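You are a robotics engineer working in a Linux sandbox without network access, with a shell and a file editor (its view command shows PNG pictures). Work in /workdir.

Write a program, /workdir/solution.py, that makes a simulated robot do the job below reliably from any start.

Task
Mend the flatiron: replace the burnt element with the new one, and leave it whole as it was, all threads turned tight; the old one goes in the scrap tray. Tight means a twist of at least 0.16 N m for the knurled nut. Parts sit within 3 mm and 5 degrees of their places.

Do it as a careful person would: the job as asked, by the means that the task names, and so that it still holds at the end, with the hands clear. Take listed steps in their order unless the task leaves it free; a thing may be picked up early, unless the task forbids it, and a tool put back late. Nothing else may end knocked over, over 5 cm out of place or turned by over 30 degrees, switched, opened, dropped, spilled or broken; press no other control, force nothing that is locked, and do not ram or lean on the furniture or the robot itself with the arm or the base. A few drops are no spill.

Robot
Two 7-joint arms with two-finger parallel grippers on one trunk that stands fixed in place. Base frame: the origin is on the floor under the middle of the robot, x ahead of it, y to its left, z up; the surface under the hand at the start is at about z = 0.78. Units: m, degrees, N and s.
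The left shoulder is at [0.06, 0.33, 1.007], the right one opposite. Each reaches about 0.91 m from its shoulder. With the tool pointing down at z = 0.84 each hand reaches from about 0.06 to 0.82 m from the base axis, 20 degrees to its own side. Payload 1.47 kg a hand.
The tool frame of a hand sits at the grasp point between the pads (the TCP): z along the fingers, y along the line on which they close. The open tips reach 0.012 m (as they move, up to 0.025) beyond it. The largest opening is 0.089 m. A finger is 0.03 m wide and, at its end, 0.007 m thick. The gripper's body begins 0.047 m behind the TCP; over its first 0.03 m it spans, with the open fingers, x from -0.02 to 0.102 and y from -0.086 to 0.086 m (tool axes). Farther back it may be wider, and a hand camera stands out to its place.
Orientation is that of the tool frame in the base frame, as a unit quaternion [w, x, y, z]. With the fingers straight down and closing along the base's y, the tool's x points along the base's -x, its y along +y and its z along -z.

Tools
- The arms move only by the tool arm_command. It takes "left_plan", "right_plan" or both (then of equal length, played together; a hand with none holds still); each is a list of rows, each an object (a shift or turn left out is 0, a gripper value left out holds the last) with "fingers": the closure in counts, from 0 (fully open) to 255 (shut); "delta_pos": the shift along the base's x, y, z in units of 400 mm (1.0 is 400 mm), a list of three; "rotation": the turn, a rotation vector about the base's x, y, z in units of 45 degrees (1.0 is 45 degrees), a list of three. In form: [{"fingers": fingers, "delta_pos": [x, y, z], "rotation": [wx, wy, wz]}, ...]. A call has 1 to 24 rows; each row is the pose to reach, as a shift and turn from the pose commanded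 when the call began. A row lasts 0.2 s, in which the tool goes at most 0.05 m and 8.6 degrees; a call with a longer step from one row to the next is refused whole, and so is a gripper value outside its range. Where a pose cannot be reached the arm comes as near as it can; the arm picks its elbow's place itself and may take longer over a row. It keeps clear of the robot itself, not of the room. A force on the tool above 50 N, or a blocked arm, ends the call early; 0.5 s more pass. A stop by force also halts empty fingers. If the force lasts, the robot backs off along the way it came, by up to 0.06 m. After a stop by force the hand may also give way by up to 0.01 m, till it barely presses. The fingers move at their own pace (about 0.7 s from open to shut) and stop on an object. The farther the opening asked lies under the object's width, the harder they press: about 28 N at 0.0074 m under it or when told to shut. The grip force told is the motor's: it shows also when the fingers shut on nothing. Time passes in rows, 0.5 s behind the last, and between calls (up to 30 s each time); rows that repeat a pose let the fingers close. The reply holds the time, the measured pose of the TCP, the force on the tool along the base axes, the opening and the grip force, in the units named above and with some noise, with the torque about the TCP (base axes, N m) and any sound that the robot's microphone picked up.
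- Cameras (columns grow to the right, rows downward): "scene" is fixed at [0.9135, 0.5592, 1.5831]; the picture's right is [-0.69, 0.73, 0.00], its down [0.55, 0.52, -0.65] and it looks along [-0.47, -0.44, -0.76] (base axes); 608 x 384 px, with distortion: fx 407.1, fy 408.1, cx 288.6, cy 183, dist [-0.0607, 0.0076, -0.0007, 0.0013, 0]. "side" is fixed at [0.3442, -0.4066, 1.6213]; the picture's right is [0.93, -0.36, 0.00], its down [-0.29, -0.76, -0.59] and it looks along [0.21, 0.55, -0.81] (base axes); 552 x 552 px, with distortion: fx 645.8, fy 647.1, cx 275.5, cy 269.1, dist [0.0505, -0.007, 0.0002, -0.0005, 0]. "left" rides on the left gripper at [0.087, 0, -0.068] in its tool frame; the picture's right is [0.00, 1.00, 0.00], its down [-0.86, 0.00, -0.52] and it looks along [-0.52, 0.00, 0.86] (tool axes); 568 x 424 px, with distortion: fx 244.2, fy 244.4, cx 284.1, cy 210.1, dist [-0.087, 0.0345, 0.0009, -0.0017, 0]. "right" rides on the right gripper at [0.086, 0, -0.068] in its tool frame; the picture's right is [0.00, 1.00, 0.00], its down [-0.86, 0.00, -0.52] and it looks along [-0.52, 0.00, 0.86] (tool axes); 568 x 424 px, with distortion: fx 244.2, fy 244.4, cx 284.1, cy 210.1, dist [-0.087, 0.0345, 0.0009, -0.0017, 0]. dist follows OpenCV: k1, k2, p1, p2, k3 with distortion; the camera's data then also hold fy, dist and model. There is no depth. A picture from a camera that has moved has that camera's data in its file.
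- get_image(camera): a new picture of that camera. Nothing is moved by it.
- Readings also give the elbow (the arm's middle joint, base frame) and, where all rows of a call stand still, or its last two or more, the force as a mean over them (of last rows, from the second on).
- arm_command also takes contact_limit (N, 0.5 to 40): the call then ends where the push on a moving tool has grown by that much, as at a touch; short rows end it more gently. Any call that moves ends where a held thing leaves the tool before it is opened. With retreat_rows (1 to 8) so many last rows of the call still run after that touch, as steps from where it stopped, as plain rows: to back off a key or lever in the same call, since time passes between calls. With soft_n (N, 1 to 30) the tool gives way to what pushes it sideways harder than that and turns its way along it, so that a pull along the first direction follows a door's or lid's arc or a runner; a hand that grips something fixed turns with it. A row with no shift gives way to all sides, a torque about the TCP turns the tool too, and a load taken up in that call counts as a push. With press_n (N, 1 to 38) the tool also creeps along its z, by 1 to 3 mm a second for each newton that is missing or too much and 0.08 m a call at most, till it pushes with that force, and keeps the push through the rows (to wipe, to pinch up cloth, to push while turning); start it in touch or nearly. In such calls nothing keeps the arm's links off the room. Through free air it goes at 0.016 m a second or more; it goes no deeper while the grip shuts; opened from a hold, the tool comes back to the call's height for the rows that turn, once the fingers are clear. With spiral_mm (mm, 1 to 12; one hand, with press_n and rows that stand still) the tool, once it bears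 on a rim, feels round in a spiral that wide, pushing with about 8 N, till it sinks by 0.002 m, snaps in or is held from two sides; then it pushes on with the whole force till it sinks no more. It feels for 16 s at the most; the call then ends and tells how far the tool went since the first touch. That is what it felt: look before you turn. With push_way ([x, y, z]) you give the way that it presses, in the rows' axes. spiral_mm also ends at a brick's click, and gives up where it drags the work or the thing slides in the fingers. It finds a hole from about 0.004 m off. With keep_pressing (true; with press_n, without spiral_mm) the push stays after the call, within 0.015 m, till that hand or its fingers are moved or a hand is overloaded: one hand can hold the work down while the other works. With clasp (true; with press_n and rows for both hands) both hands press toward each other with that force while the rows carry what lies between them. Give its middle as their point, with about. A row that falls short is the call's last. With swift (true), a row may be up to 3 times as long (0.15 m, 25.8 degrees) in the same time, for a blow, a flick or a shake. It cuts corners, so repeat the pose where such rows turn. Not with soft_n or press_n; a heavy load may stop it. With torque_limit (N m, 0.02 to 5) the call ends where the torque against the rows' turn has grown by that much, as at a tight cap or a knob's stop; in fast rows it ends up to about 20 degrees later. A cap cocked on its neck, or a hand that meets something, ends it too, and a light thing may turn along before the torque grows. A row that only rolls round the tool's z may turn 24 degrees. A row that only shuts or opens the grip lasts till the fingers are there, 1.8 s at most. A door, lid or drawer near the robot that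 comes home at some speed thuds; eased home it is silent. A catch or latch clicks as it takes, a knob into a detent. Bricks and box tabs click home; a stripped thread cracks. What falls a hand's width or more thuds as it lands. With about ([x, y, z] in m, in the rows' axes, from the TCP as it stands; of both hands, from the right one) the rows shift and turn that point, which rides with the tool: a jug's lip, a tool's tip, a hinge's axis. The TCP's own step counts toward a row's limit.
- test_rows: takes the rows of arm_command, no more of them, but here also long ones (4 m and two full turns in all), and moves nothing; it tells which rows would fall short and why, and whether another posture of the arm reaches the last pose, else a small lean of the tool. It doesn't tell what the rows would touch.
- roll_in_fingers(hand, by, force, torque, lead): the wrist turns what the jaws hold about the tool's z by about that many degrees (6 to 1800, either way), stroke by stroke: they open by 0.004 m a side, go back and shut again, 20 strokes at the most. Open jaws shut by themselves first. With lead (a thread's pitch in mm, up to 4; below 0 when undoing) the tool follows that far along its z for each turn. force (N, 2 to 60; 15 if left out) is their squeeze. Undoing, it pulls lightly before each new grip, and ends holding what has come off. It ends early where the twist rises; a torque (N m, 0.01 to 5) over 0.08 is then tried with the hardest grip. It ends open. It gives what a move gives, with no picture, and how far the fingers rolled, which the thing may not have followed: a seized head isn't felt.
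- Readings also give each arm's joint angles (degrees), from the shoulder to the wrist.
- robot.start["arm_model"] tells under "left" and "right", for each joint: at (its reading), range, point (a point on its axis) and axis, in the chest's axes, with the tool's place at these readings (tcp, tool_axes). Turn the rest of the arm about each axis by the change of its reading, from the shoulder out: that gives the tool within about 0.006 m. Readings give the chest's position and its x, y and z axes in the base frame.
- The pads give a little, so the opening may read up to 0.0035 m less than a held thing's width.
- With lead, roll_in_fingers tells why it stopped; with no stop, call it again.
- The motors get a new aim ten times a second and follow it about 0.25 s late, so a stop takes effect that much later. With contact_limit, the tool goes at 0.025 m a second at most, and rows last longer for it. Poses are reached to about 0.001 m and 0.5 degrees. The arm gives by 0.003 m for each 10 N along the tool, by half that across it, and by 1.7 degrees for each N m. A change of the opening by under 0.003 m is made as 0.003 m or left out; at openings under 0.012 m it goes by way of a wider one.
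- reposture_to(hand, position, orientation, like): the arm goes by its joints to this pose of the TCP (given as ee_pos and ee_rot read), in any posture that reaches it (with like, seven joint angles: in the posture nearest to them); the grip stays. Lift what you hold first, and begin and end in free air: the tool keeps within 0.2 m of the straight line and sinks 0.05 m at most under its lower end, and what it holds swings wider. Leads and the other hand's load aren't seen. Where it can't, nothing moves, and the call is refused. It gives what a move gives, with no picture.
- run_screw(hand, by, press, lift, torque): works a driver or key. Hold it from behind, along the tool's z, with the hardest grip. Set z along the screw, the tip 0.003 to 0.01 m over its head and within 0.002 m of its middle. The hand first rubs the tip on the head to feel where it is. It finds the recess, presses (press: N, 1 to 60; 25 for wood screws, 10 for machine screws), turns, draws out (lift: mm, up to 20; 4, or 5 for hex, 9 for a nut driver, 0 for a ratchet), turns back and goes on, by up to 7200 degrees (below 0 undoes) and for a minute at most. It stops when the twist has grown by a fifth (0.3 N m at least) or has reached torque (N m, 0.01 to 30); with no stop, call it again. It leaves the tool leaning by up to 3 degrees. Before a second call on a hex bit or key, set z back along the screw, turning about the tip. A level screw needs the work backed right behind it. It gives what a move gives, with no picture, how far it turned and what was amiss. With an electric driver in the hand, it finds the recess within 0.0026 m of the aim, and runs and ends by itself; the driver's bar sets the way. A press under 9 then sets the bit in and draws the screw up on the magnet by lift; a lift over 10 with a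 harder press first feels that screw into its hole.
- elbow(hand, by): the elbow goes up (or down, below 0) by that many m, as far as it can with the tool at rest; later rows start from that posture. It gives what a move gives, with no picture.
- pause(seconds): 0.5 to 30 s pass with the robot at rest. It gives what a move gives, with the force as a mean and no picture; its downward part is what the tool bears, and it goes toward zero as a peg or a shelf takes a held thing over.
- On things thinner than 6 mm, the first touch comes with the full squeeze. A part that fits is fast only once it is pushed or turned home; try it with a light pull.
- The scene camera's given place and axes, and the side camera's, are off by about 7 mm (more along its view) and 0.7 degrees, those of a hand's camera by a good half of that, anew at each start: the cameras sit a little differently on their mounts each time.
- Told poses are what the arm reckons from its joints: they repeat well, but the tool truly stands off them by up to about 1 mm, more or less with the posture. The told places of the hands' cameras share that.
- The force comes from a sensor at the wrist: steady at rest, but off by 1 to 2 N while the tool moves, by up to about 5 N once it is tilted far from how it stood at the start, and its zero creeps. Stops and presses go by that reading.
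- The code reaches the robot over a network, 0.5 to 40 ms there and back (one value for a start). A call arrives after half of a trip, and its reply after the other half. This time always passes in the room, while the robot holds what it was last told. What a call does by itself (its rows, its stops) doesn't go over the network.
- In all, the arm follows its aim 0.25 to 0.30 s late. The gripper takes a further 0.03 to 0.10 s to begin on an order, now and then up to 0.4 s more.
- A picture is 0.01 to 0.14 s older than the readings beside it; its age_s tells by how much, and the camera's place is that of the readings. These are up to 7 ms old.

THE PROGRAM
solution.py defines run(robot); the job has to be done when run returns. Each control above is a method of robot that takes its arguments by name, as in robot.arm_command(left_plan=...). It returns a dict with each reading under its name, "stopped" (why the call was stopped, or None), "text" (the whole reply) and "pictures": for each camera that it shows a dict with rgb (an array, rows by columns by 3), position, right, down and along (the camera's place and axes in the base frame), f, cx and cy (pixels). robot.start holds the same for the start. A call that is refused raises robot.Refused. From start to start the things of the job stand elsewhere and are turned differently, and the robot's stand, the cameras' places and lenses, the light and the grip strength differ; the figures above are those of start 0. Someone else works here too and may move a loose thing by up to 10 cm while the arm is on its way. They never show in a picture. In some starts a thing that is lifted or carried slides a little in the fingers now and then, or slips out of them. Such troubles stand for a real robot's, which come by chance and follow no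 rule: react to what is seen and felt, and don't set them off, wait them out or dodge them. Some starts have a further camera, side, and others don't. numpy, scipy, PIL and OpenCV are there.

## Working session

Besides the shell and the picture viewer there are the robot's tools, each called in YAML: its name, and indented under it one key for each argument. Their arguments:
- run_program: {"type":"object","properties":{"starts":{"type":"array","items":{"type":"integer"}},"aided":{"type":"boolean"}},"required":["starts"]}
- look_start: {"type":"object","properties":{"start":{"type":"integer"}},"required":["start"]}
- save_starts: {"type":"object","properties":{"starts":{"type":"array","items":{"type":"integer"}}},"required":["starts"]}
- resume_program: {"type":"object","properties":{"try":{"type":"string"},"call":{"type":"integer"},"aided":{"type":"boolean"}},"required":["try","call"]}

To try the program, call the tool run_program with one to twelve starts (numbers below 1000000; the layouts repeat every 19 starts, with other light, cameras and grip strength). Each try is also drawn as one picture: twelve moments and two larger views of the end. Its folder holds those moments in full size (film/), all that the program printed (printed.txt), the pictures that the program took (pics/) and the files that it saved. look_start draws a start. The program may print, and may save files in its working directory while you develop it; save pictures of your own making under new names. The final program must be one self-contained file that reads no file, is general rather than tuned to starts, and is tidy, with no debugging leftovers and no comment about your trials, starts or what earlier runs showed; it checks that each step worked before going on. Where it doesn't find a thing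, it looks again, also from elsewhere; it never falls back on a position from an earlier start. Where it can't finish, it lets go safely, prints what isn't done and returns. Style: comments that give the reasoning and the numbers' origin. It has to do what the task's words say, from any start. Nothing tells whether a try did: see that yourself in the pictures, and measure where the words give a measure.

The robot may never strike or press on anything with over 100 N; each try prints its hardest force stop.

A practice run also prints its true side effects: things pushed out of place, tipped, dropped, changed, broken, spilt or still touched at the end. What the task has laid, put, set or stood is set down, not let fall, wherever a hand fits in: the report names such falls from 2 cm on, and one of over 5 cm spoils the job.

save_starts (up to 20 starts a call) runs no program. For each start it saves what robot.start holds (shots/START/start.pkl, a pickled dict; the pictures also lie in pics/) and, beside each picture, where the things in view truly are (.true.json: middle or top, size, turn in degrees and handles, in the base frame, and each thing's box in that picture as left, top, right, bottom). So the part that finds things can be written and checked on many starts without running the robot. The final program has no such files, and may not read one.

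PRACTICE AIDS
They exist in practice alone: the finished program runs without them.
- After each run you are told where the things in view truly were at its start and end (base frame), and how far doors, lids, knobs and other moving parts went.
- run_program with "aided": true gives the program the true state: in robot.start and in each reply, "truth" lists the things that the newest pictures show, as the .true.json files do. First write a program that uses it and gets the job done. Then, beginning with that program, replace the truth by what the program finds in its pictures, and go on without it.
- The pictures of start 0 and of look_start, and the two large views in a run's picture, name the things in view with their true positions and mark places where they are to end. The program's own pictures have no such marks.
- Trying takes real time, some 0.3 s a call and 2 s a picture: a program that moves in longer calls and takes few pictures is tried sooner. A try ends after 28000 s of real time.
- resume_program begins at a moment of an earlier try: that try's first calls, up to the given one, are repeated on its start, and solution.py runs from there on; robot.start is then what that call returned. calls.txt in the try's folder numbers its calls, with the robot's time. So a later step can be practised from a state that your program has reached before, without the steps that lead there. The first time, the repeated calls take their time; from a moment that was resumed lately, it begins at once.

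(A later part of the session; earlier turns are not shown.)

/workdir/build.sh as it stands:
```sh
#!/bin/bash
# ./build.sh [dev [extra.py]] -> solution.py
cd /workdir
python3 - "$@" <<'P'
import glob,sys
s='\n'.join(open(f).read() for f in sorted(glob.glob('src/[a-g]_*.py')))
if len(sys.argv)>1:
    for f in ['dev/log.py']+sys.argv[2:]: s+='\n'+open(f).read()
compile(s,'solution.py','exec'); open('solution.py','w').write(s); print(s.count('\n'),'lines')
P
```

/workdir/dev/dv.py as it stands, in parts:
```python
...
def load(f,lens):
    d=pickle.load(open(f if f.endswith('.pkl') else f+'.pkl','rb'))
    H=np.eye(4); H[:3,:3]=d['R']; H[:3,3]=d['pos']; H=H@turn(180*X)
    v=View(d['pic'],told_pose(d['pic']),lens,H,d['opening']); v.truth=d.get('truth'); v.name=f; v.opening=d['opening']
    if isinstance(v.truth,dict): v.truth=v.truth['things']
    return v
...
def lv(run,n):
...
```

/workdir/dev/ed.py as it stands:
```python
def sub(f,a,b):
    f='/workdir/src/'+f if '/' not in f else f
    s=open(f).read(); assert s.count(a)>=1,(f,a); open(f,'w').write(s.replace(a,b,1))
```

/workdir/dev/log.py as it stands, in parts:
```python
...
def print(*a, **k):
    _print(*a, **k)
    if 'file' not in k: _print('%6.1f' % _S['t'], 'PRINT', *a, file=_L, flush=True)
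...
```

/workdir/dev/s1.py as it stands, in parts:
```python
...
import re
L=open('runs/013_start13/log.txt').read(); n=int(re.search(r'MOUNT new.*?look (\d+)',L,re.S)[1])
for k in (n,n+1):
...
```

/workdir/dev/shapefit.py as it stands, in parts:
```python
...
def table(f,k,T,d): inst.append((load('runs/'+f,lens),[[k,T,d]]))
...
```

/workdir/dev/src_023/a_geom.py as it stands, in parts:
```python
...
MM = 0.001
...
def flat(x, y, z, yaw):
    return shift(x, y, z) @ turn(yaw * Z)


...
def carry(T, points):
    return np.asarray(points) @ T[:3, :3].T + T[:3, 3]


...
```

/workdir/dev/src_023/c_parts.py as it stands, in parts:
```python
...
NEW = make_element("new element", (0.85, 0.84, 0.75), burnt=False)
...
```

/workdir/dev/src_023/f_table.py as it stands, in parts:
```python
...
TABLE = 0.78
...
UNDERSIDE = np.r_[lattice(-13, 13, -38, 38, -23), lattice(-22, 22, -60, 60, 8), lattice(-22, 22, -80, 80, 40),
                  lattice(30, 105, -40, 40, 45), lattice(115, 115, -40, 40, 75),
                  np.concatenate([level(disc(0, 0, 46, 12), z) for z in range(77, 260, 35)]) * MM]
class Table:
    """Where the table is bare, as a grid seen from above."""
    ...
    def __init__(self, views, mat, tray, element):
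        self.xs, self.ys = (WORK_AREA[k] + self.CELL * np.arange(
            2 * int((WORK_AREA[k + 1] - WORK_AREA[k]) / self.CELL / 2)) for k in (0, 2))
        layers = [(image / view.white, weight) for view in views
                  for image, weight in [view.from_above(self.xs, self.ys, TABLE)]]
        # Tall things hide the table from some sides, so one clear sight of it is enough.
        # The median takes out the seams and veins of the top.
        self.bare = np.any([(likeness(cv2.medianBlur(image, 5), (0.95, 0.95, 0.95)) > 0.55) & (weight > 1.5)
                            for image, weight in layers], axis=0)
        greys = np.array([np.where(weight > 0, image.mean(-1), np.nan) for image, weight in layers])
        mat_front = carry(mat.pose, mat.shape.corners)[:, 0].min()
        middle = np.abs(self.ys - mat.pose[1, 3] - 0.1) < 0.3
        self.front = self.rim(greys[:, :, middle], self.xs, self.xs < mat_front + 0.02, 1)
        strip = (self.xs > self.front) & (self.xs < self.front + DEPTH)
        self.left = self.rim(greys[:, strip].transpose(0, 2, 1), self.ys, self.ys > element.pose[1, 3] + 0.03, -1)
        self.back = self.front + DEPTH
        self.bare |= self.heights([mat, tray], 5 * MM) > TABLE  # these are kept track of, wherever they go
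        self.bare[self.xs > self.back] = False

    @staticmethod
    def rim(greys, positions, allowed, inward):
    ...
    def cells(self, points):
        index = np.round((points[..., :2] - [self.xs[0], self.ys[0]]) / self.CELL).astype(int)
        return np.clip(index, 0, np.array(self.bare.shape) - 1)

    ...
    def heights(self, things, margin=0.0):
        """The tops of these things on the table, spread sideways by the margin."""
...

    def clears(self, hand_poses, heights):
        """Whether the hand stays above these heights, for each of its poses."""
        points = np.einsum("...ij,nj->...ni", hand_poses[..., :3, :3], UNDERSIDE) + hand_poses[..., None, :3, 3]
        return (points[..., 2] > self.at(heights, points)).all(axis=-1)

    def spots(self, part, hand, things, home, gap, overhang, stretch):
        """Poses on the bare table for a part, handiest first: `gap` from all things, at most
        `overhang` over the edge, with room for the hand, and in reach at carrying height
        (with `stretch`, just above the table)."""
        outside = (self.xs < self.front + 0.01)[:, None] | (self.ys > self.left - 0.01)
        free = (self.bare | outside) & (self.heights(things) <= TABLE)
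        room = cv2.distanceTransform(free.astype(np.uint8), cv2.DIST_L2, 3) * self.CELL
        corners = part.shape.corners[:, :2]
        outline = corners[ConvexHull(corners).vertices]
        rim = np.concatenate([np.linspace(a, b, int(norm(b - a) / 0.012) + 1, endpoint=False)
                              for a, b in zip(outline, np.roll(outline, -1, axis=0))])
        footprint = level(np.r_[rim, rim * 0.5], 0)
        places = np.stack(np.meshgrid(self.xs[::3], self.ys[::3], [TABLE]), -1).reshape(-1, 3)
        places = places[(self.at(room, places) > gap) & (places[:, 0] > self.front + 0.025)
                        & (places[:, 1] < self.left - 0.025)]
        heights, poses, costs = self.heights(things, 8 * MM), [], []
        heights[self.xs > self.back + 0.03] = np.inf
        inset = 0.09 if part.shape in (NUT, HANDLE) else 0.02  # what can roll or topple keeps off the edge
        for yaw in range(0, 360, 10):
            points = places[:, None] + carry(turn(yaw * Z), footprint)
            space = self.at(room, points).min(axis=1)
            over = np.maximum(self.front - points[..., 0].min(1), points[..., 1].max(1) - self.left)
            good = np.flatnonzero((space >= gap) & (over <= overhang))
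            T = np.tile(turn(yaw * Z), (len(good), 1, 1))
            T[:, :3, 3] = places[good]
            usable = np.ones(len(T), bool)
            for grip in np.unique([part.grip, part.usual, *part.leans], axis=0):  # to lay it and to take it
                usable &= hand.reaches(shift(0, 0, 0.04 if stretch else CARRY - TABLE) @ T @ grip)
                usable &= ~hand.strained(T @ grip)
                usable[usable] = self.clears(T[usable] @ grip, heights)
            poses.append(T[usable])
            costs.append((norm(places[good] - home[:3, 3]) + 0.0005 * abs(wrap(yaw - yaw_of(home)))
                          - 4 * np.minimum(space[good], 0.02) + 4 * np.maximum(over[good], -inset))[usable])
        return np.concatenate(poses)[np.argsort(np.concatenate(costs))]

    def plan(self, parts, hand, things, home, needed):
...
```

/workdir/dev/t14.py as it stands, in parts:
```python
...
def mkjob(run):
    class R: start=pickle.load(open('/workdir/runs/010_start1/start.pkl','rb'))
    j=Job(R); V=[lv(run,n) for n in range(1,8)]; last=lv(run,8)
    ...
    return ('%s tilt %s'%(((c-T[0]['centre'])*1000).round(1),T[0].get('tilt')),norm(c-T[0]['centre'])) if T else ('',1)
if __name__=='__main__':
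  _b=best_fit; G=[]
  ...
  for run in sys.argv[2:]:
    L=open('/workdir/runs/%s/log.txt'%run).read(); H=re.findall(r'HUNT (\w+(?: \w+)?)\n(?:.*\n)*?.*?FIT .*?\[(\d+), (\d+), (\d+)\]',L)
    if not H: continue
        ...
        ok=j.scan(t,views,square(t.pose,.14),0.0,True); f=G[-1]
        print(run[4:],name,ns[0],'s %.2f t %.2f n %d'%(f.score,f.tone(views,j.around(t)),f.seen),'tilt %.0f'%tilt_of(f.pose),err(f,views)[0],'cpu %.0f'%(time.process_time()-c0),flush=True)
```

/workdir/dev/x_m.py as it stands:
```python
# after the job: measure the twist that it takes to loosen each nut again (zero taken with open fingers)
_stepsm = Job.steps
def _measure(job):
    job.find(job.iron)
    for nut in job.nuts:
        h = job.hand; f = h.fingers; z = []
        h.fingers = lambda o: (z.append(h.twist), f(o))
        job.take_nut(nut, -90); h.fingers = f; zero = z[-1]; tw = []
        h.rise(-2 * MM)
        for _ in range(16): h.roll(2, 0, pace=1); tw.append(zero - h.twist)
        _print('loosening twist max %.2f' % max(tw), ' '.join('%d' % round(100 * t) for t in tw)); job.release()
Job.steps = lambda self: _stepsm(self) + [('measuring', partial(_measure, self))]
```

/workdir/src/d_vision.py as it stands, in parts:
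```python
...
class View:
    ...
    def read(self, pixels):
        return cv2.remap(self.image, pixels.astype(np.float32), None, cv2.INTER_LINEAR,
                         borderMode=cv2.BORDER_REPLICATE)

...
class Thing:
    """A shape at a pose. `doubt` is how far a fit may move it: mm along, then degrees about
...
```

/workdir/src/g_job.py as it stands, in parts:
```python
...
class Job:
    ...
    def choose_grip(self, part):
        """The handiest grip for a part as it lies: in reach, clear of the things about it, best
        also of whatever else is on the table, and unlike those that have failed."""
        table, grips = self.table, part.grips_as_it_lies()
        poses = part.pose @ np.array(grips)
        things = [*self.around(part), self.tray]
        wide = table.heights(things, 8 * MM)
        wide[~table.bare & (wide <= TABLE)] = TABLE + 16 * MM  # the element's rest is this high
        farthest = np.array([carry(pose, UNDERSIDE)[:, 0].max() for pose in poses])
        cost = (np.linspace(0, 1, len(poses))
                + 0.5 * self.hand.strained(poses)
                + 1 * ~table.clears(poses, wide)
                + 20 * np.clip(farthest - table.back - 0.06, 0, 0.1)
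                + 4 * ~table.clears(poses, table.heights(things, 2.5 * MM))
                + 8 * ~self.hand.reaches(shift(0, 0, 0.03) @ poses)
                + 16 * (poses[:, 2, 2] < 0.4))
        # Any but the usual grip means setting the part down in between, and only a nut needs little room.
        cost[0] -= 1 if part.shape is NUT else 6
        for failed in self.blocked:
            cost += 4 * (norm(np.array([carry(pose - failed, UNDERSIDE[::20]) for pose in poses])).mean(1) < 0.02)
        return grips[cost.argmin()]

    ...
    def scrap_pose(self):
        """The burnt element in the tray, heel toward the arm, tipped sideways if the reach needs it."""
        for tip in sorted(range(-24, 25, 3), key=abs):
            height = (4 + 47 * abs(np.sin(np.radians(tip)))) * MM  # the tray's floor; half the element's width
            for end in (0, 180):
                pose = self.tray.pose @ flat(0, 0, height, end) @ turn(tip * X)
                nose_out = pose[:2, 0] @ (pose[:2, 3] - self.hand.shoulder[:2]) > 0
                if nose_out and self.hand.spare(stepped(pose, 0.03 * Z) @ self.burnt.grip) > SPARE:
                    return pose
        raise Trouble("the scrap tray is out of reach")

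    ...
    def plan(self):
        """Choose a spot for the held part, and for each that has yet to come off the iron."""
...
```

View /workdir/v/a.png

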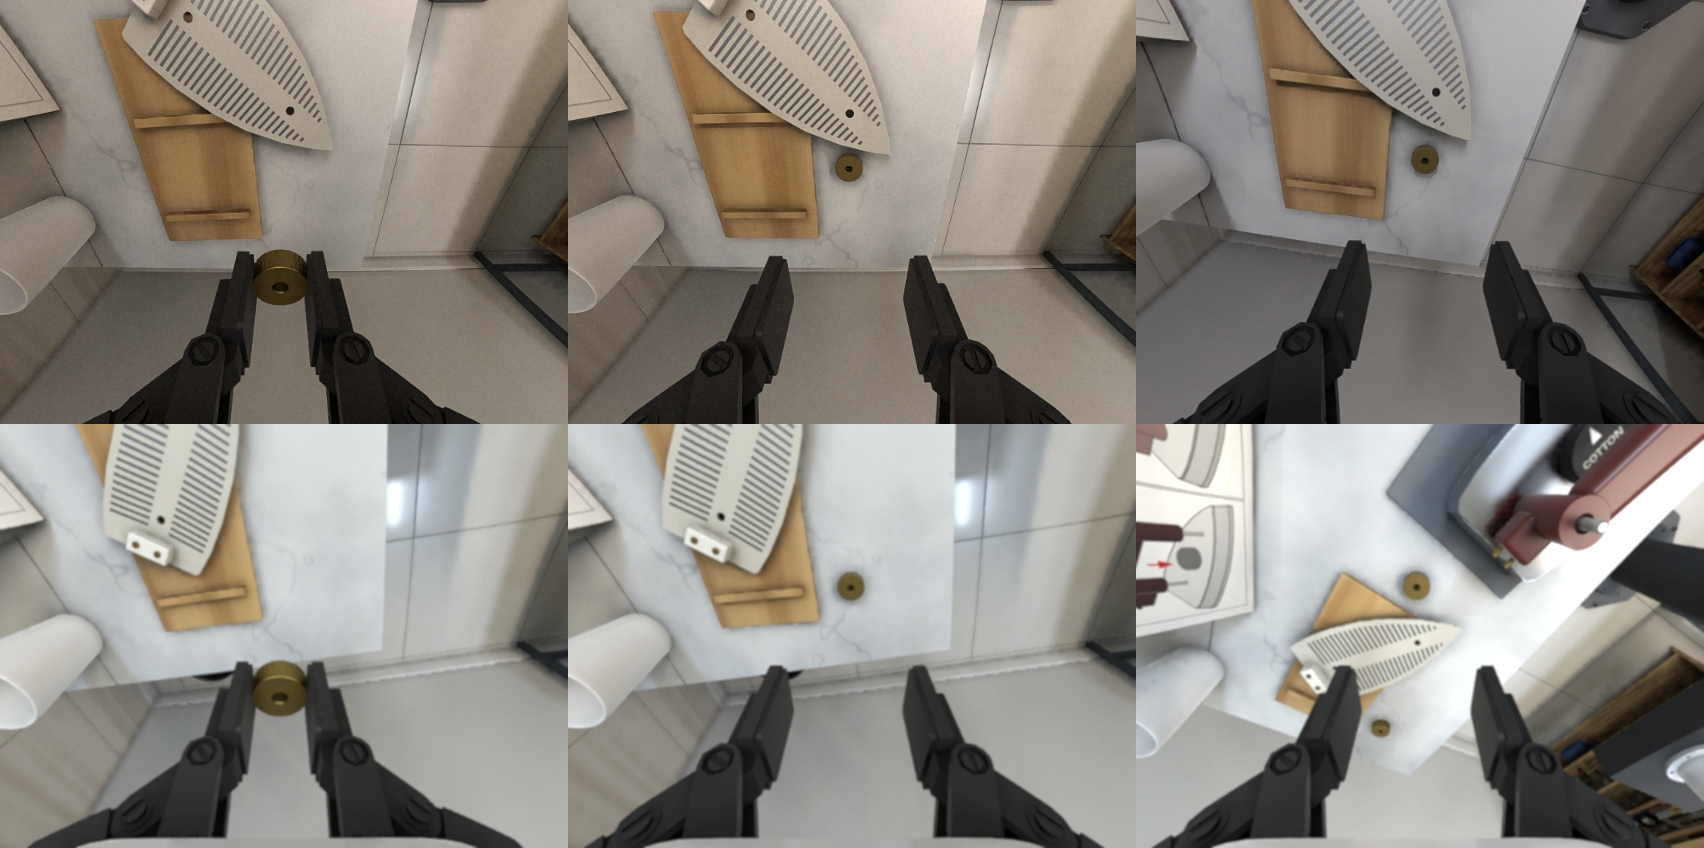

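```bash
cd /workdir && python3 - <<'P'
import sys; sys.path.insert(0,'dev')
from ed import sub
f='src/f_table.py'
sub(f,'''        self.bare[self.xs > self.back] = False
''','''        self.bare[self.xs > self.back] = False
        self.bare |= (self.xs < self.front + 0.01)[:, None] | (self.ys > self.left - 0.01)  # the open air
''')
sub(f,'''    def clears(self, hand_poses, heights):''','''    def hindrances(self, things):
        """Heights that the hand had better stay above: these things with a margin, and whatever
        else covers the table, taken to be as high as the element's rest."""
        covered = cv2.dilate(np.uint8(~self.bare), np.ones((5, 5)))
        return np.maximum(self.heights(things, 8 * MM), TABLE + 16 * MM * covered)

    def clears(self, hand_poses, heights):''')
sub(f,'''        outside = (self.xs < self.front + 0.01)[:, None] | (self.ys > self.left - 0.01)
        free = (self.bare | outside) & (self.heights(things) <= TABLE)
''','''        free = self.bare & (self.heights(things) <= TABLE)
''')
sub(f,'''        heights, poses, costs = self.heights(things, 8 * MM), [], []
''','''        heights, hindrances, poses, costs = self.heights(things, 8 * MM), self.hindrances(things), [], []
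''')
sub(f,'''                          - 4 * np.minimum(space[good], 0.02) + 4 * np.maximum(over[good], -inset))[usable])
''','''                          - 4 * np.minimum(space[good], 0.02) + 4 * np.maximum(over[good], -inset))[usable]
                         + 0.2 * ~self.clears(T[usable] @ part.usual, hindrances))
''')
f='src/g_job.py'
sub(f,'''        wide = table.heights(things, 8 * MM)
        wide[~table.bare & (wide <= TABLE)] = TABLE + 16 * MM  # the element's rest is this high
''','')
sub(f,"~table.clears(poses, wide)","~table.clears(poses, table.hindrances(things))")
P
grep -n "bare" src/*.py | cut -c1-150
cat > dev/t16.py <<'E'
# plans for logged runs, drawn
exec(open('/workdir/dev/t14.py').read().split("if __name__")[0])
ims=[]
for run in sys.argv[1:]:
    class R: start=pickle.load(open('/workdir/runs/010_start1/start.pkl','rb'))
    L=open('/workdir/runs/%s/log.txt'%run).read(); n=int(re.findall(r'look (\d+)',L[:L.index('PLAN')])[-1]); k=int(re.findall(r'look (\d+)',L[:L.index('RELEASE')])[-1])
    j=Job(R); V=[lv(run,i) for i in range(1,k+1)]; last=lv(run,n+1)
    for v in V: v.lens.error=last.lens.error
    T=[u for v in V for u in v.truth]
    for t,nm in((j.mat,'mat'),(j.tray,'scrap tray')):
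        u=[u for u in T if nm in u['name'] and 'centre' in u][0]; t.pose=flat(*u['centre'][:2],TABLE,u['yaw'])
    j.new.pose=[t.pose for t in last.aside if t.shape is NEW][0]; j.table=tb=Table(V,j.mat,j.tray,j.new); j.iron.pose=last.d['iron']
    args=[]; sp=tb.spots; tb.spots=lambda *a:(args.append(a[4:]),sp(*a))[1]; c=time.process_time(); j.plan()
    things=[j.mat,j.iron,j.tray,j.new]; H=tb.hindrances(things); P=j.nuts+j.covers
    print(run,'L%d'%(int(run.split('start')[1])%19),'pass',np.round(np.array(args[-1])*1000),'cpu %.0f'%(time.process_time()-c),'clear',[int(tb.clears(p.spot@p.usual,H)) for p in P],flush=True)
    im=np.dstack([tb.bare*np.uint8(200)]*3); im[tb.heights(things)>TABLE]=(200,100,0); im[tb.heights([Thing(p.shape,p.spot) for p in P])>TABLE]=(0,0,255)
    for p in P:
        for c in tb.cells(carry(p.spot@p.usual,UNDERSIDE[UNDERSIDE[:,2]<0])): im[c[0],c[1]]=(0,160,0)
    ims.append(im[:220])
while len(ims)%4: ims.append(ims[0]*0)
cv2.imwrite('/workdir/v/a.png',np.vstack([np.hstack(ims[i:i+4]) for i in range(0,len(ims),4)]))
E
python3 dev/t16.py $(ls runs | grep ^027)
```

```text
src/f_table.py:24:    """Where the table is bare, as a grid seen from above."""
src/f_table.py:34:        self.bare = np.any([(likeness(cv2.medianBlur(image, 5), (0.95, 0.95, 0.95)) > 0.55) & (weight > 1.5)
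src/f_table.py:43:        self.bare |= self.heights([mat, tray], 5 * MM) > TABLE  # these are kept track of, wherever they go
src/f_table.py:44:        self.bare[self.xs > self.back] = False
src/f_table.py:45:        self.bare |= (self.xs < self.front + 0.01)[:, None] | (self.ys > self.left - 0.01)  # the open air
src/f_table.py:57:        return np.clip(index, 0, np.array(self.bare.shape) - 1)
src/f_table.py:65:        grid = np.full(self.bare.shape, TABLE)
src/f_table.py:76:        covered = cv2.dilate(np.uint8(~self.bare), np.ones((5, 5)))
src/f_table.py:85:        """Poses on the bare table for a part, handiest first: `gap` from all things, at most
src/f_table.py:88:        free = self.bare & (self.heights(things) <= TABLE)
027_start1027 L1 pass [10. -8.  0.] cpu 6 clear [1, 1, 1, 1, 1]
027_start1028 L2 pass [10. -8.  0.] cpu 5 clear [1, 1, 1, 1, 1]
027_start1032 L6 pass [10. -8.  0.] cpu 8 clear [1, 1, 1, 1, 1]
027_start1035 L9 pass [10. -8.  0.] cpu 11 clear [1, 1, 1, 1, 1]
027_start3000 L17 pass [ 8. -8.  0.] cpu 5 clear [1, 1, 1, 1, 1]
027_start3001 L18 pass [ 8. -8.  0.] cpu 14 clear [1, 1, 1, 1, 1]
027_start3002 L0 pass [ 8. -8.  0.] cpu 13 clear [1, 1, 1, 1, 1]
027_start3003 L1 pass [10. -8.  0.] cpu 5 clear [1, 1, 1, 1, 1]
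027_start3004 L2 pass [10. -8.  0.] cpu 4 clear [1, 1, 1, 1, 1]
027_start3005 L3 pass [10. -8.  0.] cpu 5 clear [1, 1, 1, 1, 1]
027_start3006 L4 pass [   6.   -8. 1000.] cpu 9 clear [1, 1, 1, 1, 1]
027_start3007 L5 pass [10. -8.  0.] cpu 6 clear [1, 0, 1, 1, 1]
```

View /workdir/v/a.png

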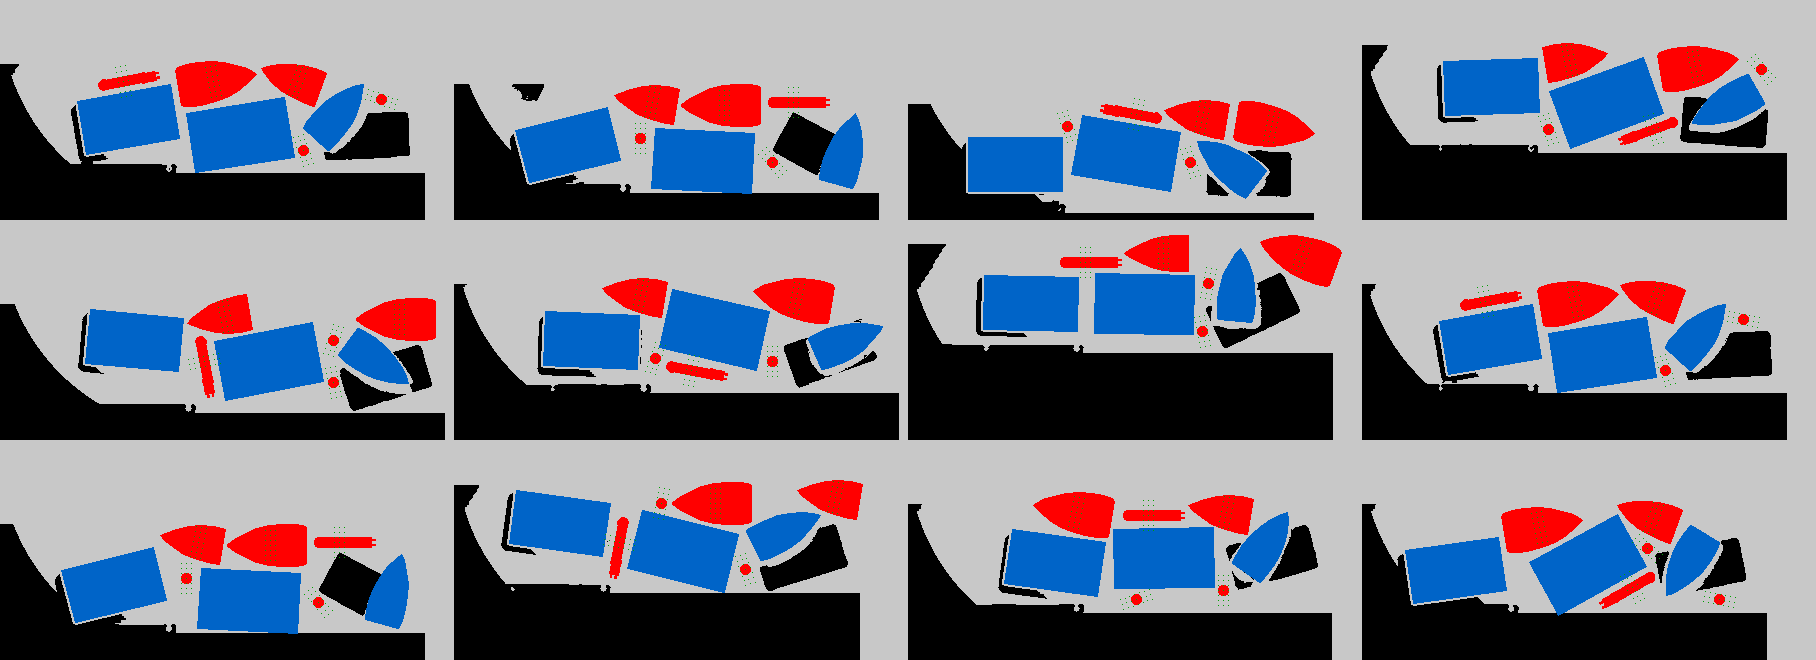

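```bash
cd /workdir && (python3 dev/t16.py 024_start101{2,3,4,5,6,7,8,9} 024_start102{0,1,2,3} > /tmp/a.txt 2>&1 &) ; sed 's/a.png/b.png/' dev/t16.py > /tmp/t16b.py; python3 /tmp/t16b.py 025_start10{26,29,30,31,33,34,35,36,37} 021_start4 019_start4 017_start4; sleep 20; cat /tmp/a.txt
```

```text
025_start1026 L0 pass [ 8. -8.  0.] cpu 12 clear [1, 1, 1, 1, 1]
025_start1029 L3 pass [10. -8.  0.] cpu 4 clear [1, 1, 1, 1, 1]
025_start1030 L4 pass [   6.   -8. 1000.] cpu 10 clear [1, 1, 1, 1, 1]
025_start1031 L5 pass [10. -8.  0.] cpu 5 clear [1, 1, 1, 1, 1]
025_start1033 L7 pass [10. -8.  0.] cpu 9 clear [1, 1, 1, 1, 1]
025_start1034 L8 pass [ 8. -8.  0.] cpu 12 clear [1, 1, 1, 1, 1]
025_start1035 L9 pass [10. -8.  0.] cpu 9 clear [1, 0, 1, 1, 1]
025_start1036 L10 pass [   6.   -8. 1000.] cpu 4 clear [1, 1, 1, 1, 1]
025_start1037 L11 pass [10. -8.  0.] cpu 5 clear [1, 1, 1, 1, 1]
021_start4 L4 pass [   6.   -8. 1000.] cpu 9 clear [1, 1, 1, 1, 1]
019_start4 L4 pass [   6.   -8. 1000.] cpu 10 clear [1, 1, 1, 1, 1]
017_start4 L4 pass [   6.   -8. 1000.] cpu 8 clear [1, 1, 1, 1, 1]
024_start1012 L5 pass [10. -8.  0.] cpu 6 clear [1, 1, 1, 1, 1]
024_start1013 L6 pass [10. -8.  0.] cpu 7 clear [1, 1, 1, 1, 1]
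024_start1014 L7 pass [10. -8.  0.] cpu 11 clear [1, 1, 1, 1, 1]
024_start1015 L8 pass [ 8. -8.  0.] cpu 10 clear [1, 1, 1, 1, 1]
024_start1016 L9 pass [10. -8.  0.] cpu 12 clear [1, 1, 1, 1, 1]
024_start1017 L10 pass [   6.   -8. 1000.] cpu 5 clear [1, 1, 1, 1, 1]
024_start1018 L11 pass [10. -8.  0.] cpu 6 clear [1, 1, 1, 1, 1]
024_start1019 L12 pass [ 8. -8.  0.] cpu 5 clear [1, 1, 1, 1, 1]
024_start1020 L13 pass [ 8. -8.  0.] cpu 5 clear [1, 1, 1, 1, 1]
024_start1021 L14 pass [ 8. -8.  0.] cpu 6 clear [1, 1, 1, 1, 1]
024_start1022 L15 pass [ 8. -8.  0.] cpu 11 clear [1, 1, 1, 1, 1]
024_start1023 L16 pass [ 8. -8.  0.] cpu 18 clear [1, 1, 1, 1, 1]
```

```bash
cd /workdir && ./build.sh dev dev/x_m.py
```

```text
1731 lines
```

run_program:
  starts: [3008,3009,3010,3011,3012,3013,3014,3015,3016,3017,3018,3025]
  aided: true

```text
start 3008: the program ran to its end; ended at 1061 s after 537 calls; force stops 0; side effects: none; picture: runs/028_start3008/film.png
truly, at the start (base frame, m): flatiron base middle [0.712, 0.124, 0.843], turned -100.0 degrees; new element middle [0.737, 0.375, 0.804], turned -126.0 degrees; chrome hood middle [0.712, 0.124, 0.812], turned -100.0 degrees; red flatiron handle middle [0.715, 0.143, 0.853], turned -100.0 degrees; knurled nut middle [0.722, 0.183, 0.894], turned -100.0 degrees; knurled nut middle [0.705, 0.085, 0.894], turned -100.0 degrees; scrap top [0.741, -0.152, 0.784], turned -90.0 degrees
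truly, at the end (base frame, m): flatiron base middle [0.694, 0.129, 0.843], turned -101.0 degrees; new element middle [0.693, 0.13, 0.8], turned -101.0 degrees; chrome hood middle [0.694, 0.128, 0.812], turned -100.0 degrees; red flatiron handle middle [0.697, 0.148, 0.853], turned -100.0 degrees; knurled nut middle [0.705, 0.187, 0.894], turned 101.0 degrees; knurled nut middle [0.687, 0.089, 0.894], turned 99.0 degrees; burnt element middle [0.741, -0.159, 0.792], turned -88.0 degrees; scrap top [0.741, -0.152, 0.784], turned -90.0 degrees
loosening twist max 0.26 26 19 20 18 15 12 14 11 8 8 8 7 5 5 4 3
loosening twist max 0.27 6 1 11 22 27 25 16 20 16 17 13 15 11 10 11 11
The flatiron is mended, and the burnt element is in the scrap tray.
end t 1061.1 pictures 65

start 3009: the program ran to its end; ended at 977 s after 487 calls; force stops 0; side effects: none; picture: runs/028_start3009/film.png
truly, at the start (base frame, m): flatiron base middle [0.611, 0.102, 0.843], turned -74.0 degrees; new element middle [0.651, 0.438, 0.8], turned 149.0 degrees; chrome hood middle [0.611, 0.102, 0.812], turned -74.0 degrees; red flatiron handle middle [0.606, 0.12, 0.853], turned -74.0 degrees; knurled nut middle [0.595, 0.159, 0.894], turned -74.0 degrees; knurled nut middle [0.623, 0.063, 0.894], turned -74.0 degrees; scrap top [0.641, -0.238, 0.784], turned -85.0 degrees; grey silicone mat middle [0.612, 0.102, 0.782], turned -74.0 degrees; scrap tray middle [0.641, -0.238, 0.791], turned -85.0 degrees
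truly, at the end (base frame, m): flatiron base middle [0.61, 0.102, 0.843], turned -74.0 degrees; new element middle [0.609, 0.102, 0.8], turned -74.0 degrees; chrome hood middle [0.61, 0.101, 0.812], turned -74.0 degrees; red flatiron handle middle [0.604, 0.12, 0.853], turned -74.0 degrees; knurled nut middle [0.593, 0.159, 0.894], turned 139.0 degrees; knurled nut middle [0.621, 0.063, 0.894], turned 161.0 degrees; burnt element middle [0.642, -0.243, 0.792], turned -84.0 degrees; scrap top [0.641, -0.238, 0.784], turned -85.0 degrees; element rest middle [0.7, 0.416, 0.788], turned -90.0 degrees
truly, parts that move: large fibre router front antenna turns from 4 (shut) to 95 (open) degrees: 4.4 at the start, 4.4 to 4.4 on the way, 4.4 at the end
loosening twist max 0.28 18 15 12 11 9 6 1 13 20 28 19 15 17 17 14 11
loosening twist max 0.30 30 27 24 26 19 19 16 16 13 15 13 12 10 10 8 7
The flatiron is mended, and the burnt element is in the scrap tray.
end t 976.7 pictures 61

start 3010: the program ran to its end; ended at 959 s after 485 calls; force stops 0; side effects: none; picture: runs/028_start3010/film.png
truly, at the start (base frame, m): flatiron base middle [0.641, 0.2, 0.843], turned -99.0 degrees; new element middle [0.615, 0.516, 0.804], turned 161.0 degrees; chrome hood middle [0.641, 0.2, 0.812], turned -99.0 degrees; red flatiron handle middle [0.644, 0.218, 0.853], turned -99.0 degrees; knurled nut middle [0.65, 0.259, 0.894], turned -99.0 degrees; knurled nut middle [0.635, 0.16, 0.894], turned -99.0 degrees; scrap top [0.603, -0.07, 0.784], turned -89.0 degrees; scrap tray middle [0.603, -0.07, 0.791], turned -89.0 degrees; element rest middle [0.665, 0.488, 0.788], turned -73.0 degrees
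truly, at the end (base frame, m): flatiron base middle [0.642, 0.2, 0.843], turned -99.0 degrees; new element middle [0.643, 0.201, 0.8], turned -99.0 degrees; chrome hood middle [0.642, 0.2, 0.812], turned -99.0 degrees; red flatiron handle middle [0.645, 0.22, 0.853], turned -99.0 degrees; knurled nut middle [0.651, 0.259, 0.894], turned 79.0 degrees; knurled nut middle [0.636, 0.16, 0.894], turned 99.0 degrees; burnt element middle [0.603, -0.08, 0.792], turned -89.0 degrees; scrap top [0.603, -0.071, 0.784], turned -89.0 degrees; grey silicone mat middle [0.641, 0.2, 0.782], turned -99.0 degrees; element rest middle [0.665, 0.488, 0.788], turned -73.0 degrees
loosening twist max 0.22 10 11 7 4 1 14 22 19 17 12 16 13 13 11 11 10
loosening twist max 0.28 28 20 21 20 19 15 14 14 13 13 9 11 10 7 8 7
The flatiron is mended, and the burnt element is in the scrap tray.
end t 959.1 pictures 60

start 3011: the program ran to its end; ended at 988 s after 500 calls; force stops 0; side effects: none; picture: runs/028_start3011/film.png
truly, at the start (base frame, m): flatiron base middle [0.586, 0.191, 0.843], turned -70.0 degrees; new element middle [0.592, 0.486, 0.805], turned -62.0 degrees; chrome hood middle [0.586, 0.191, 0.812], turned -70.0 degrees; red flatiron handle middle [0.58, 0.209, 0.853], turned -70.0 degrees; knurled nut middle [0.566, 0.247, 0.894], turned -70.0 degrees; knurled nut middle [0.6, 0.153, 0.894], turned -70.0 degrees; scrap top [0.547, -0.097, 0.784], turned -88.0 degrees; scrap tray middle [0.547, -0.097, 0.791], turned -88.0 degrees
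truly, at the end (base frame, m): flatiron base middle [0.585, 0.192, 0.843], turned -71.0 degrees; new element middle [0.586, 0.192, 0.8], turned -71.0 degrees; chrome hood middle [0.586, 0.191, 0.812], turned -72.0 degrees; red flatiron handle middle [0.579, 0.211, 0.853], turned -71.0 degrees; knurled nut middle [0.566, 0.248, 0.894], turned 147.0 degrees; knurled nut middle [0.599, 0.153, 0.894], turned 138.0 degrees; burnt element middle [0.548, -0.106, 0.792], turned -88.0 degrees; scrap top [0.547, -0.097, 0.784], turned -88.0 degrees; grey silicone mat middle [0.586, 0.191, 0.782], turned -70.0 degrees; element rest middle [0.633, 0.482, 0.788], turned -95.0 degrees
truly, parts that move: large fibre router front antenna turns from 4 (shut) to 95 (open) degrees: 4.4 at the start, 4.4 to 4.4 on the way, 4.4 at the end; bit case lid turns from 0 (shut) to 165 (open) degrees: -0 at the start, -0 to -0 on the way, -0 at the end
loosening twist max 0.27 5 14 24 27 18 16 16 14 15 13 12 9 10 9 7 7
loosening twist max 0.27 25 24 20 19 19 16 15 11 8 7 -1 8 17 27 26 23
The flatiron is mended, and the burnt element is in the scrap tray.
end t 987.9 pictures 60

start 3012: the program ran to its end; ended at 1079 s after 543 calls; force stops 0; side effects: none; picture: runs/028_start3012/film.png
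truly, at the start (base frame, m): flatiron base middle [0.707, 0.108, 0.843], turned -78.0 degrees; new element middle [0.697, 0.428, 0.804], turned 152.0 degrees; chrome hood middle [0.707, 0.108, 0.812], turned -78.0 degrees; red flatiron handle middle [0.703, 0.127, 0.853], turned -78.0 degrees; knurled nut middle [0.694, 0.167, 0.894], turned -78.0 degrees; knurled nut middle [0.715, 0.069, 0.894], turned -78.0 degrees; scrap top [0.746, -0.197, 0.784], turned -85.0 degrees; grey silicone mat middle [0.707, 0.108, 0.782], turned -78.0 degrees
truly, at the end (base frame, m): flatiron base middle [0.682, 0.118, 0.843], turned -79.0 degrees; new element middle [0.682, 0.119, 0.8], turned -79.0 degrees; chrome hood middle [0.682, 0.118, 0.812], turned -79.0 degrees; red flatiron handle middle [0.679, 0.138, 0.853], turned -79.0 degrees; knurled nut middle [0.671, 0.177, 0.894], turned 140.0 degrees; knurled nut middle [0.69, 0.079, 0.894], turned 134.0 degrees; burnt element middle [0.749, -0.202, 0.792], turned -84.0 degrees; scrap top [0.746, -0.197, 0.784], turned -85.0 degrees
loosening twist max 0.29 29 25 20 21 17 15 14 14 13 11 11 10 10 9 7 6
loosening twist max 0.29 25 22 20 17 12 11 11 7 4 0 10 20 29 27 25 17
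The flatiron is mended, and the burnt element is in the scrap tray.
end t 1079.2 pictures 66

start 3013: the program ran to its end; ended at 976 s after 504 calls; force stops 0; side effects: none; picture: runs/028_start3013/film.png
truly, at the start (base frame, m): flatiron base middle [0.523, 0.102, 0.843], turned -93.0 degrees; new element middle [0.619, 0.405, 0.802], turned -171.0 degrees; chrome hood middle [0.523, 0.102, 0.812], turned -93.0 degrees; red flatiron handle middle [0.525, 0.121, 0.853], turned -93.0 degrees; knurled nut middle [0.527, 0.161, 0.894], turned -93.0 degrees; knurled nut middle [0.521, 0.062, 0.894], turned -93.0 degrees; scrap top [0.59, -0.216, 0.784], turned -80.0 degrees; grey silicone mat middle [0.523, 0.102, 0.782], turned -93.0 degrees; scrap tray middle [0.59, -0.216, 0.791], turned -80.0 degrees
truly, at the end (base frame, m): flatiron base middle [0.524, 0.103, 0.843], turned -93.0 degrees; new element middle [0.524, 0.103, 0.8], turned -93.0 degrees; chrome hood middle [0.523, 0.102, 0.812], turned -93.0 degrees; red flatiron handle middle [0.525, 0.121, 0.853], turned -93.0 degrees; knurled nut middle [0.527, 0.162, 0.894], turned 100.0 degrees; knurled nut middle [0.521, 0.062, 0.894], turned 125.0 degrees; burnt element middle [0.594, -0.229, 0.792], turned -80.0 degrees; scrap top [0.59, -0.216, 0.784], turned -80.0 degrees; element rest middle [0.628, 0.362, 0.788], turned -80.0 degrees; grey silicone mat middle [0.523, 0.102, 0.782], turned -93.0 degrees
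truly, parts that move: large fibre router front antenna turns from 4 (shut) to 95 (open) degrees: 4.4 at the start, 4.4 to 4.4 on the way, 4.4 at the end
loosening twist max 0.29 19 17 16 12 9 8 5 0 12 28 29 21 18 23 17 13
loosening twist max 0.33 33 30 25 18 18 17 16 12 13 8 11 10 8 8 6 6
The flatiron is mended, and the burnt element is in the scrap tray.
end t 975.5 pictures 62

start 3014: the program ran to its end; ended at 952 s after 487 calls; force stops 0; side effects: none; picture: runs/028_start3014/film.png
truly, at the start (base frame, m): flatiron base middle [0.584, 0.15, 0.843], turned -97.0 degrees; new element middle [0.602, 0.522, 0.804], turned 59.0 degrees; chrome hood middle [0.584, 0.15, 0.812], turned -97.0 degrees; red flatiron handle middle [0.587, 0.169, 0.853], turned -97.0 degrees; knurled nut middle [0.592, 0.209, 0.894], turned -97.0 degrees; knurled nut middle [0.579, 0.11, 0.894], turned -97.0 degrees; scrap top [0.578, -0.128, 0.784], turned -90.0 degrees; scrap tray middle [0.578, -0.128, 0.791], turned -90.0 degrees; grey silicone mat middle [0.584, 0.15, 0.782], turned -97.0 degrees
truly, at the end (base frame, m): flatiron base middle [0.585, 0.151, 0.843], turned -97.0 degrees; new element middle [0.585, 0.151, 0.8], turned -97.0 degrees; chrome hood middle [0.585, 0.15, 0.812], turned -97.0 degrees; red flatiron handle middle [0.588, 0.17, 0.853], turned -97.0 degrees; knurled nut middle [0.592, 0.21, 0.894], turned 106.0 degrees; knurled nut middle [0.579, 0.11, 0.894], turned 98.0 degrees; burnt element middle [0.579, -0.137, 0.792], turned -90.0 degrees; scrap top [0.578, -0.128, 0.784], turned -90.0 degrees; element rest middle [0.619, 0.449, 0.788], turned -98.0 degrees; grey silicone mat middle [0.585, 0.15, 0.782],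 turned -97.0 degrees
truly, parts that move: large fibre router front antenna turns from 4 (shut) to 95 (open) degrees: 4.4 at the start, 4.4 to 4.4 on the way, 4.4 at the end; bit case lid turns from 0 (shut) to 165 (open) degrees: -0 at the start, -0 to -0 on the way, -0 at the end
handle: it slipped out of the fingers
loosening twist max 0.29 29 26 22 21 19 15 13 13 12 10 10 8 7 5 6 5
loosening twist max 0.24 16 18 12 10 9 6 0 12 24 24 24 16 17 19 15 13
The flatiron is mended, and the burnt element is in the scrap tray.
end t 952.5 pictures 60

start 3015: the program ran to its end; ended at 991 s after 519 calls; force stops 0; side effects: none; picture: runs/028_start3015/film.png
truly, at the start (base frame, m): flatiron base middle [0.59, 0.087, 0.843], turned -96.0 degrees; new element middle [0.565, 0.359, 0.802], turned 103.0 degrees; chrome hood middle [0.59, 0.087, 0.812], turned -96.0 degrees; red flatiron handle middle [0.592, 0.106, 0.853], turned -96.0 degrees; knurled nut middle [0.596, 0.146, 0.894], turned -96.0 degrees; knurled nut middle [0.586, 0.047, 0.894], turned -96.0 degrees; scrap top [0.572, -0.211, 0.784], turned -76.0 degrees; scrap tray middle [0.572, -0.211, 0.791], turned -76.0 degrees; grey silicone mat middle [0.59, 0.087, 0.782], turned -96.0 degrees
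truly, at the end (base frame, m): flatiron base middle [0.59, 0.088, 0.843], turned -96.0 degrees; new element middle [0.591, 0.089, 0.8], turned -97.0 degrees; chrome hood middle [0.591, 0.088, 0.812], turned -96.0 degrees; red flatiron handle middle [0.593, 0.108, 0.853], turned -96.0 degrees; knurled nut middle [0.597, 0.147, 0.894], turned 103.0 degrees; knurled nut middle [0.586, 0.048, 0.894], turned 93.0 degrees; burnt element middle [0.576, -0.221, 0.792], turned -76.0 degrees; scrap top [0.572, -0.211, 0.784], turned -76.0 degrees; element rest middle [0.619, 0.357, 0.788], turned -80.0 degrees
loosening twist max 0.22 17 12 13 11 9 7 0 8 18 22 18 14 15 15 13 10
loosening twist max 0.32 32 28 26 25 23 21 19 18 17 14 12 9 1 1 15 28
The flatiron is mended, and the burnt element is in the scrap tray.
end t 990.8 pictures 65

start 3016: the program ran to its end; ended at 963 s after 500 calls; force stops 0; side effects: none; picture: runs/028_start3016/film.png
truly, at the start (base frame, m): flatiron base middle [0.572, 0.194, 0.843], turned -93.0 degrees; new element middle [0.567, 0.517, 0.798], turned -154.0 degrees; chrome hood middle [0.572, 0.194, 0.812], turned -93.0 degrees; red flatiron handle middle [0.573, 0.213, 0.853], turned -93.0 degrees; knurled nut middle [0.575, 0.253, 0.894], turned -93.0 degrees; knurled nut middle [0.57, 0.153, 0.894], turned -93.0 degrees; scrap top [0.579, -0.135, 0.784], turned -92.0 degrees; scrap tray middle [0.579, -0.135, 0.791], turned -92.0 degrees; grey silicone mat middle [0.572, 0.194, 0.782], turned -93.0 degrees
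truly, at the end (base frame, m): flatiron base middle [0.572, 0.194, 0.843], turned -94.0 degrees; new element middle [0.572, 0.194, 0.8], turned -94.0 degrees; chrome hood middle [0.572, 0.193, 0.812], turned -94.0 degrees; red flatiron handle middle [0.573, 0.213, 0.853], turned -94.0 degrees; knurled nut middle [0.575, 0.253, 0.894], turned 107.0 degrees; knurled nut middle [0.569, 0.153, 0.894], turned 101.0 degrees; burnt element middle [0.58, -0.145, 0.792], turned -92.0 degrees; scrap top [0.579, -0.135, 0.784], turned -92.0 degrees; grey silicone mat middle [0.572, 0.194, 0.782], turned -93.0 degrees; element rest middle [0.66, 0.452, 0.788], turned -89.0 degrees
truly, parts that move: large fibre router front antenna turns from 4 (shut) to 95 (open) degrees: 4.4 at the start, 4.4 to 4.4 on the way, 4.4 at the end
loosening twist max 0.28 28 27 23 20 15 14 12 12 12 10 9 10 8 7 6 6
loosening twist max 0.28 11 8 7 1 10 14 28 27 21 26 19 19 13 16 11 14
The flatiron is mended, and the burnt element is in the scrap tray.
end t 962.7 pictures 62

start 3017: the program ran to its end; ended at 967 s after 489 calls; force stops 0; side effects: none; picture: runs/028_start3017/film.png
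truly, at the start (base frame, m): flatiron base middle [0.663, 0.079, 0.843], turned -80.0 degrees; new element middle [0.663, 0.438, 0.804], turned 98.0 degrees; chrome hood middle [0.663, 0.079, 0.812], turned -80.0 degrees; red flatiron handle middle [0.66, 0.097, 0.853], turned -80.0 degrees; knurled nut middle [0.654, 0.137, 0.894], turned -80.0 degrees; knurled nut middle [0.67, 0.039, 0.894], turned -80.0 degrees; scrap top [0.652, -0.202, 0.784], turned -87.0 degrees; grey silicone mat middle [0.664, 0.079, 0.782], turned -80.0 degrees; scrap tray middle [0.652, -0.202, 0.791], turned -87.0 degrees; element rest middle [0.715, 0.388, 0.788], turned -58.0 degrees
truly, at the end (base frame, m): flatiron base middle [0.664, 0.08, 0.843], turned -80.0 degrees; new element middle [0.664, 0.081, 0.8], turned -80.0 degrees; chrome hood middle [0.664, 0.08, 0.812], turned -79.0 degrees; red flatiron handle middle [0.66, 0.1, 0.853], turned -80.0 degrees; knurled nut middle [0.653, 0.139, 0.894], turned 139.0 degrees; knurled nut middle [0.671, 0.04, 0.894], turned 131.0 degrees; burnt element middle [0.654, -0.214, 0.792], turned -87.0 degrees; scrap top [0.652, -0.202, 0.784], turned -87.0 degrees; element rest middle [0.715, 0.388, 0.788], turned -58.0 degrees
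loosening twist max 0.25 4 16 25 20 17 18 15 11 14 11 11 8 9 8 7 6
loosening twist max 0.27 21 17 15 12 11 8 8 5 0 14 21 25 27 22 24 19
The flatiron is mended, and the burnt element is in the scrap tray.
end t 966.6 pictures 60

start 3018: the program ran to its end; ended at 1145 s after 584 calls; force stops 0; side effects: none; picture: runs/028_start3018/film.png
truly, at the start (base frame, m): flatiron base middle [0.503, 0.144, 0.843], turned -97.0 degrees; new element middle [0.556, 0.356, 0.802], turned -27.0 degrees; chrome hood middle [0.503, 0.144, 0.812], turned -97.0 degrees; red flatiron handle middle [0.505, 0.163, 0.853], turned -97.0 degrees; knurled nut middle [0.51, 0.203, 0.894], turned -97.0 degrees; knurled nut middle [0.498, 0.103, 0.894], turned -97.0 degrees; scrap top [0.517, -0.143, 0.784], turned -98.0 degrees; grey silicone mat middle [0.503, 0.144, 0.782], turned -97.0 degrees; scrap tray middle [0.517, -0.143, 0.791], turned -98.0 degrees; element rest middle [0.581, 0.42, 0.788], turned -94.0 degrees
truly, at the end (base frame, m): flatiron base middle [0.501, 0.142, 0.843], turned -97.0 degrees; new element middle [0.5, 0.142, 0.8], turned -97.0 degrees; chrome hood middle [0.5, 0.141, 0.812], turned -97.0 degrees; red flatiron handle middle [0.503, 0.16, 0.853], turned -97.0 degrees; knurled nut middle [0.508, 0.201, 0.894], turned -2.0 degrees; knurled nut middle [0.496, 0.101, 0.894], turned 121.0 degrees; burnt element middle [0.514, -0.155, 0.792], turned -99.0 degrees; scrap top [0.517, -0.143, 0.784], turned -98.0 degrees; element rest middle [0.581, 0.42, 0.788], turned -94.0 degrees; grey silicone mat middle [0.503, 0.144, 0.782], turned -97.0 degrees
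truly, parts that move: large fibre router front antenna turns from 4 (shut) to 95 (open) degrees: 4.4 at the start, 4.4 to 4.4 on the way, 4.4 at the end; bit case lid turns from 0 (shut) to 165 (open) degrees: -0 at the start, -0 to -0 on the way, -0 at the end
nut: the fingers did not get round it
nut: it slipped out of the fingers
nut: it slipped out of the fingers
loosening twist max 0.31 31 25 28 24 24 23 18 19 15 13 11 8 7 1 11 21
loosening twist max 0.24 24 21 20 18 14 15 14 13 12 10 9 7 6 5 4 4
The flatiron is mended, and the burnt element is in the scrap tray.
end t 1144.5 pictures 75

start 3025: the program ran to its end; ended at 981 s after 510 calls; force stops 0; side effects: none; picture: runs/028_start3025/film.png
truly, at the start (base frame, m): flatiron base middle [0.624, 0.218, 0.843], turned -89.0 degrees; new element middle [0.585, 0.477, 0.802], turned 145.0 degrees; chrome hood middle [0.624, 0.218, 0.812], turned -89.0 degrees; red flatiron handle middle [0.624, 0.237, 0.853], turned -89.0 degrees; knurled nut middle [0.623, 0.277, 0.894], turned -89.0 degrees; knurled nut middle [0.624, 0.178, 0.894], turned -89.0 degrees; scrap top [0.636, -0.054, 0.784], turned -98.0 degrees; element rest middle [0.619, 0.487, 0.788], turned -75.0 degrees; scrap tray middle [0.636, -0.054, 0.791], turned -98.0 degrees; grey silicone mat middle [0.624, 0.218, 0.782], turned -89.0 degrees
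truly, at the end (base frame, m): flatiron base middle [0.624, 0.218, 0.843], turned -90.0 degrees; new element middle [0.624, 0.219, 0.8], turned -90.0 degrees; chrome hood middle [0.625, 0.218, 0.812], turned -90.0 degrees; red flatiron handle middle [0.625, 0.237, 0.853], turned -90.0 degrees; knurled nut middle [0.624, 0.278, 0.894], turned 111.0 degrees; knurled nut middle [0.624, 0.178, 0.894], turned 106.0 degrees; burnt element middle [0.636, -0.061, 0.792], turned -98.0 degrees; scrap top [0.636, -0.054, 0.784], turned -98.0 degrees; element rest middle [0.619, 0.487, 0.788], turned -75.0 degrees; grey silicone mat middle [0.624, 0.218, 0.782], turned -89.0 degrees
truly, parts that move: large fibre router front antenna turns from 4 (shut) to 95 (open) degrees: 4.4 at the start, 4.4 to 4.4 on the way, 4.4 at the end
loosening twist max 0.29 29 23 21 16 16 12 14 9 10 11 8 8 8 6 6 4
loosening twist max 0.25 16 15 13 10 7 1 2 11 25 23 18 17 12 17 17 14
The flatiron is mended, and the burnt element is in the scrap tray.
end t 981.4 pictures 64
```

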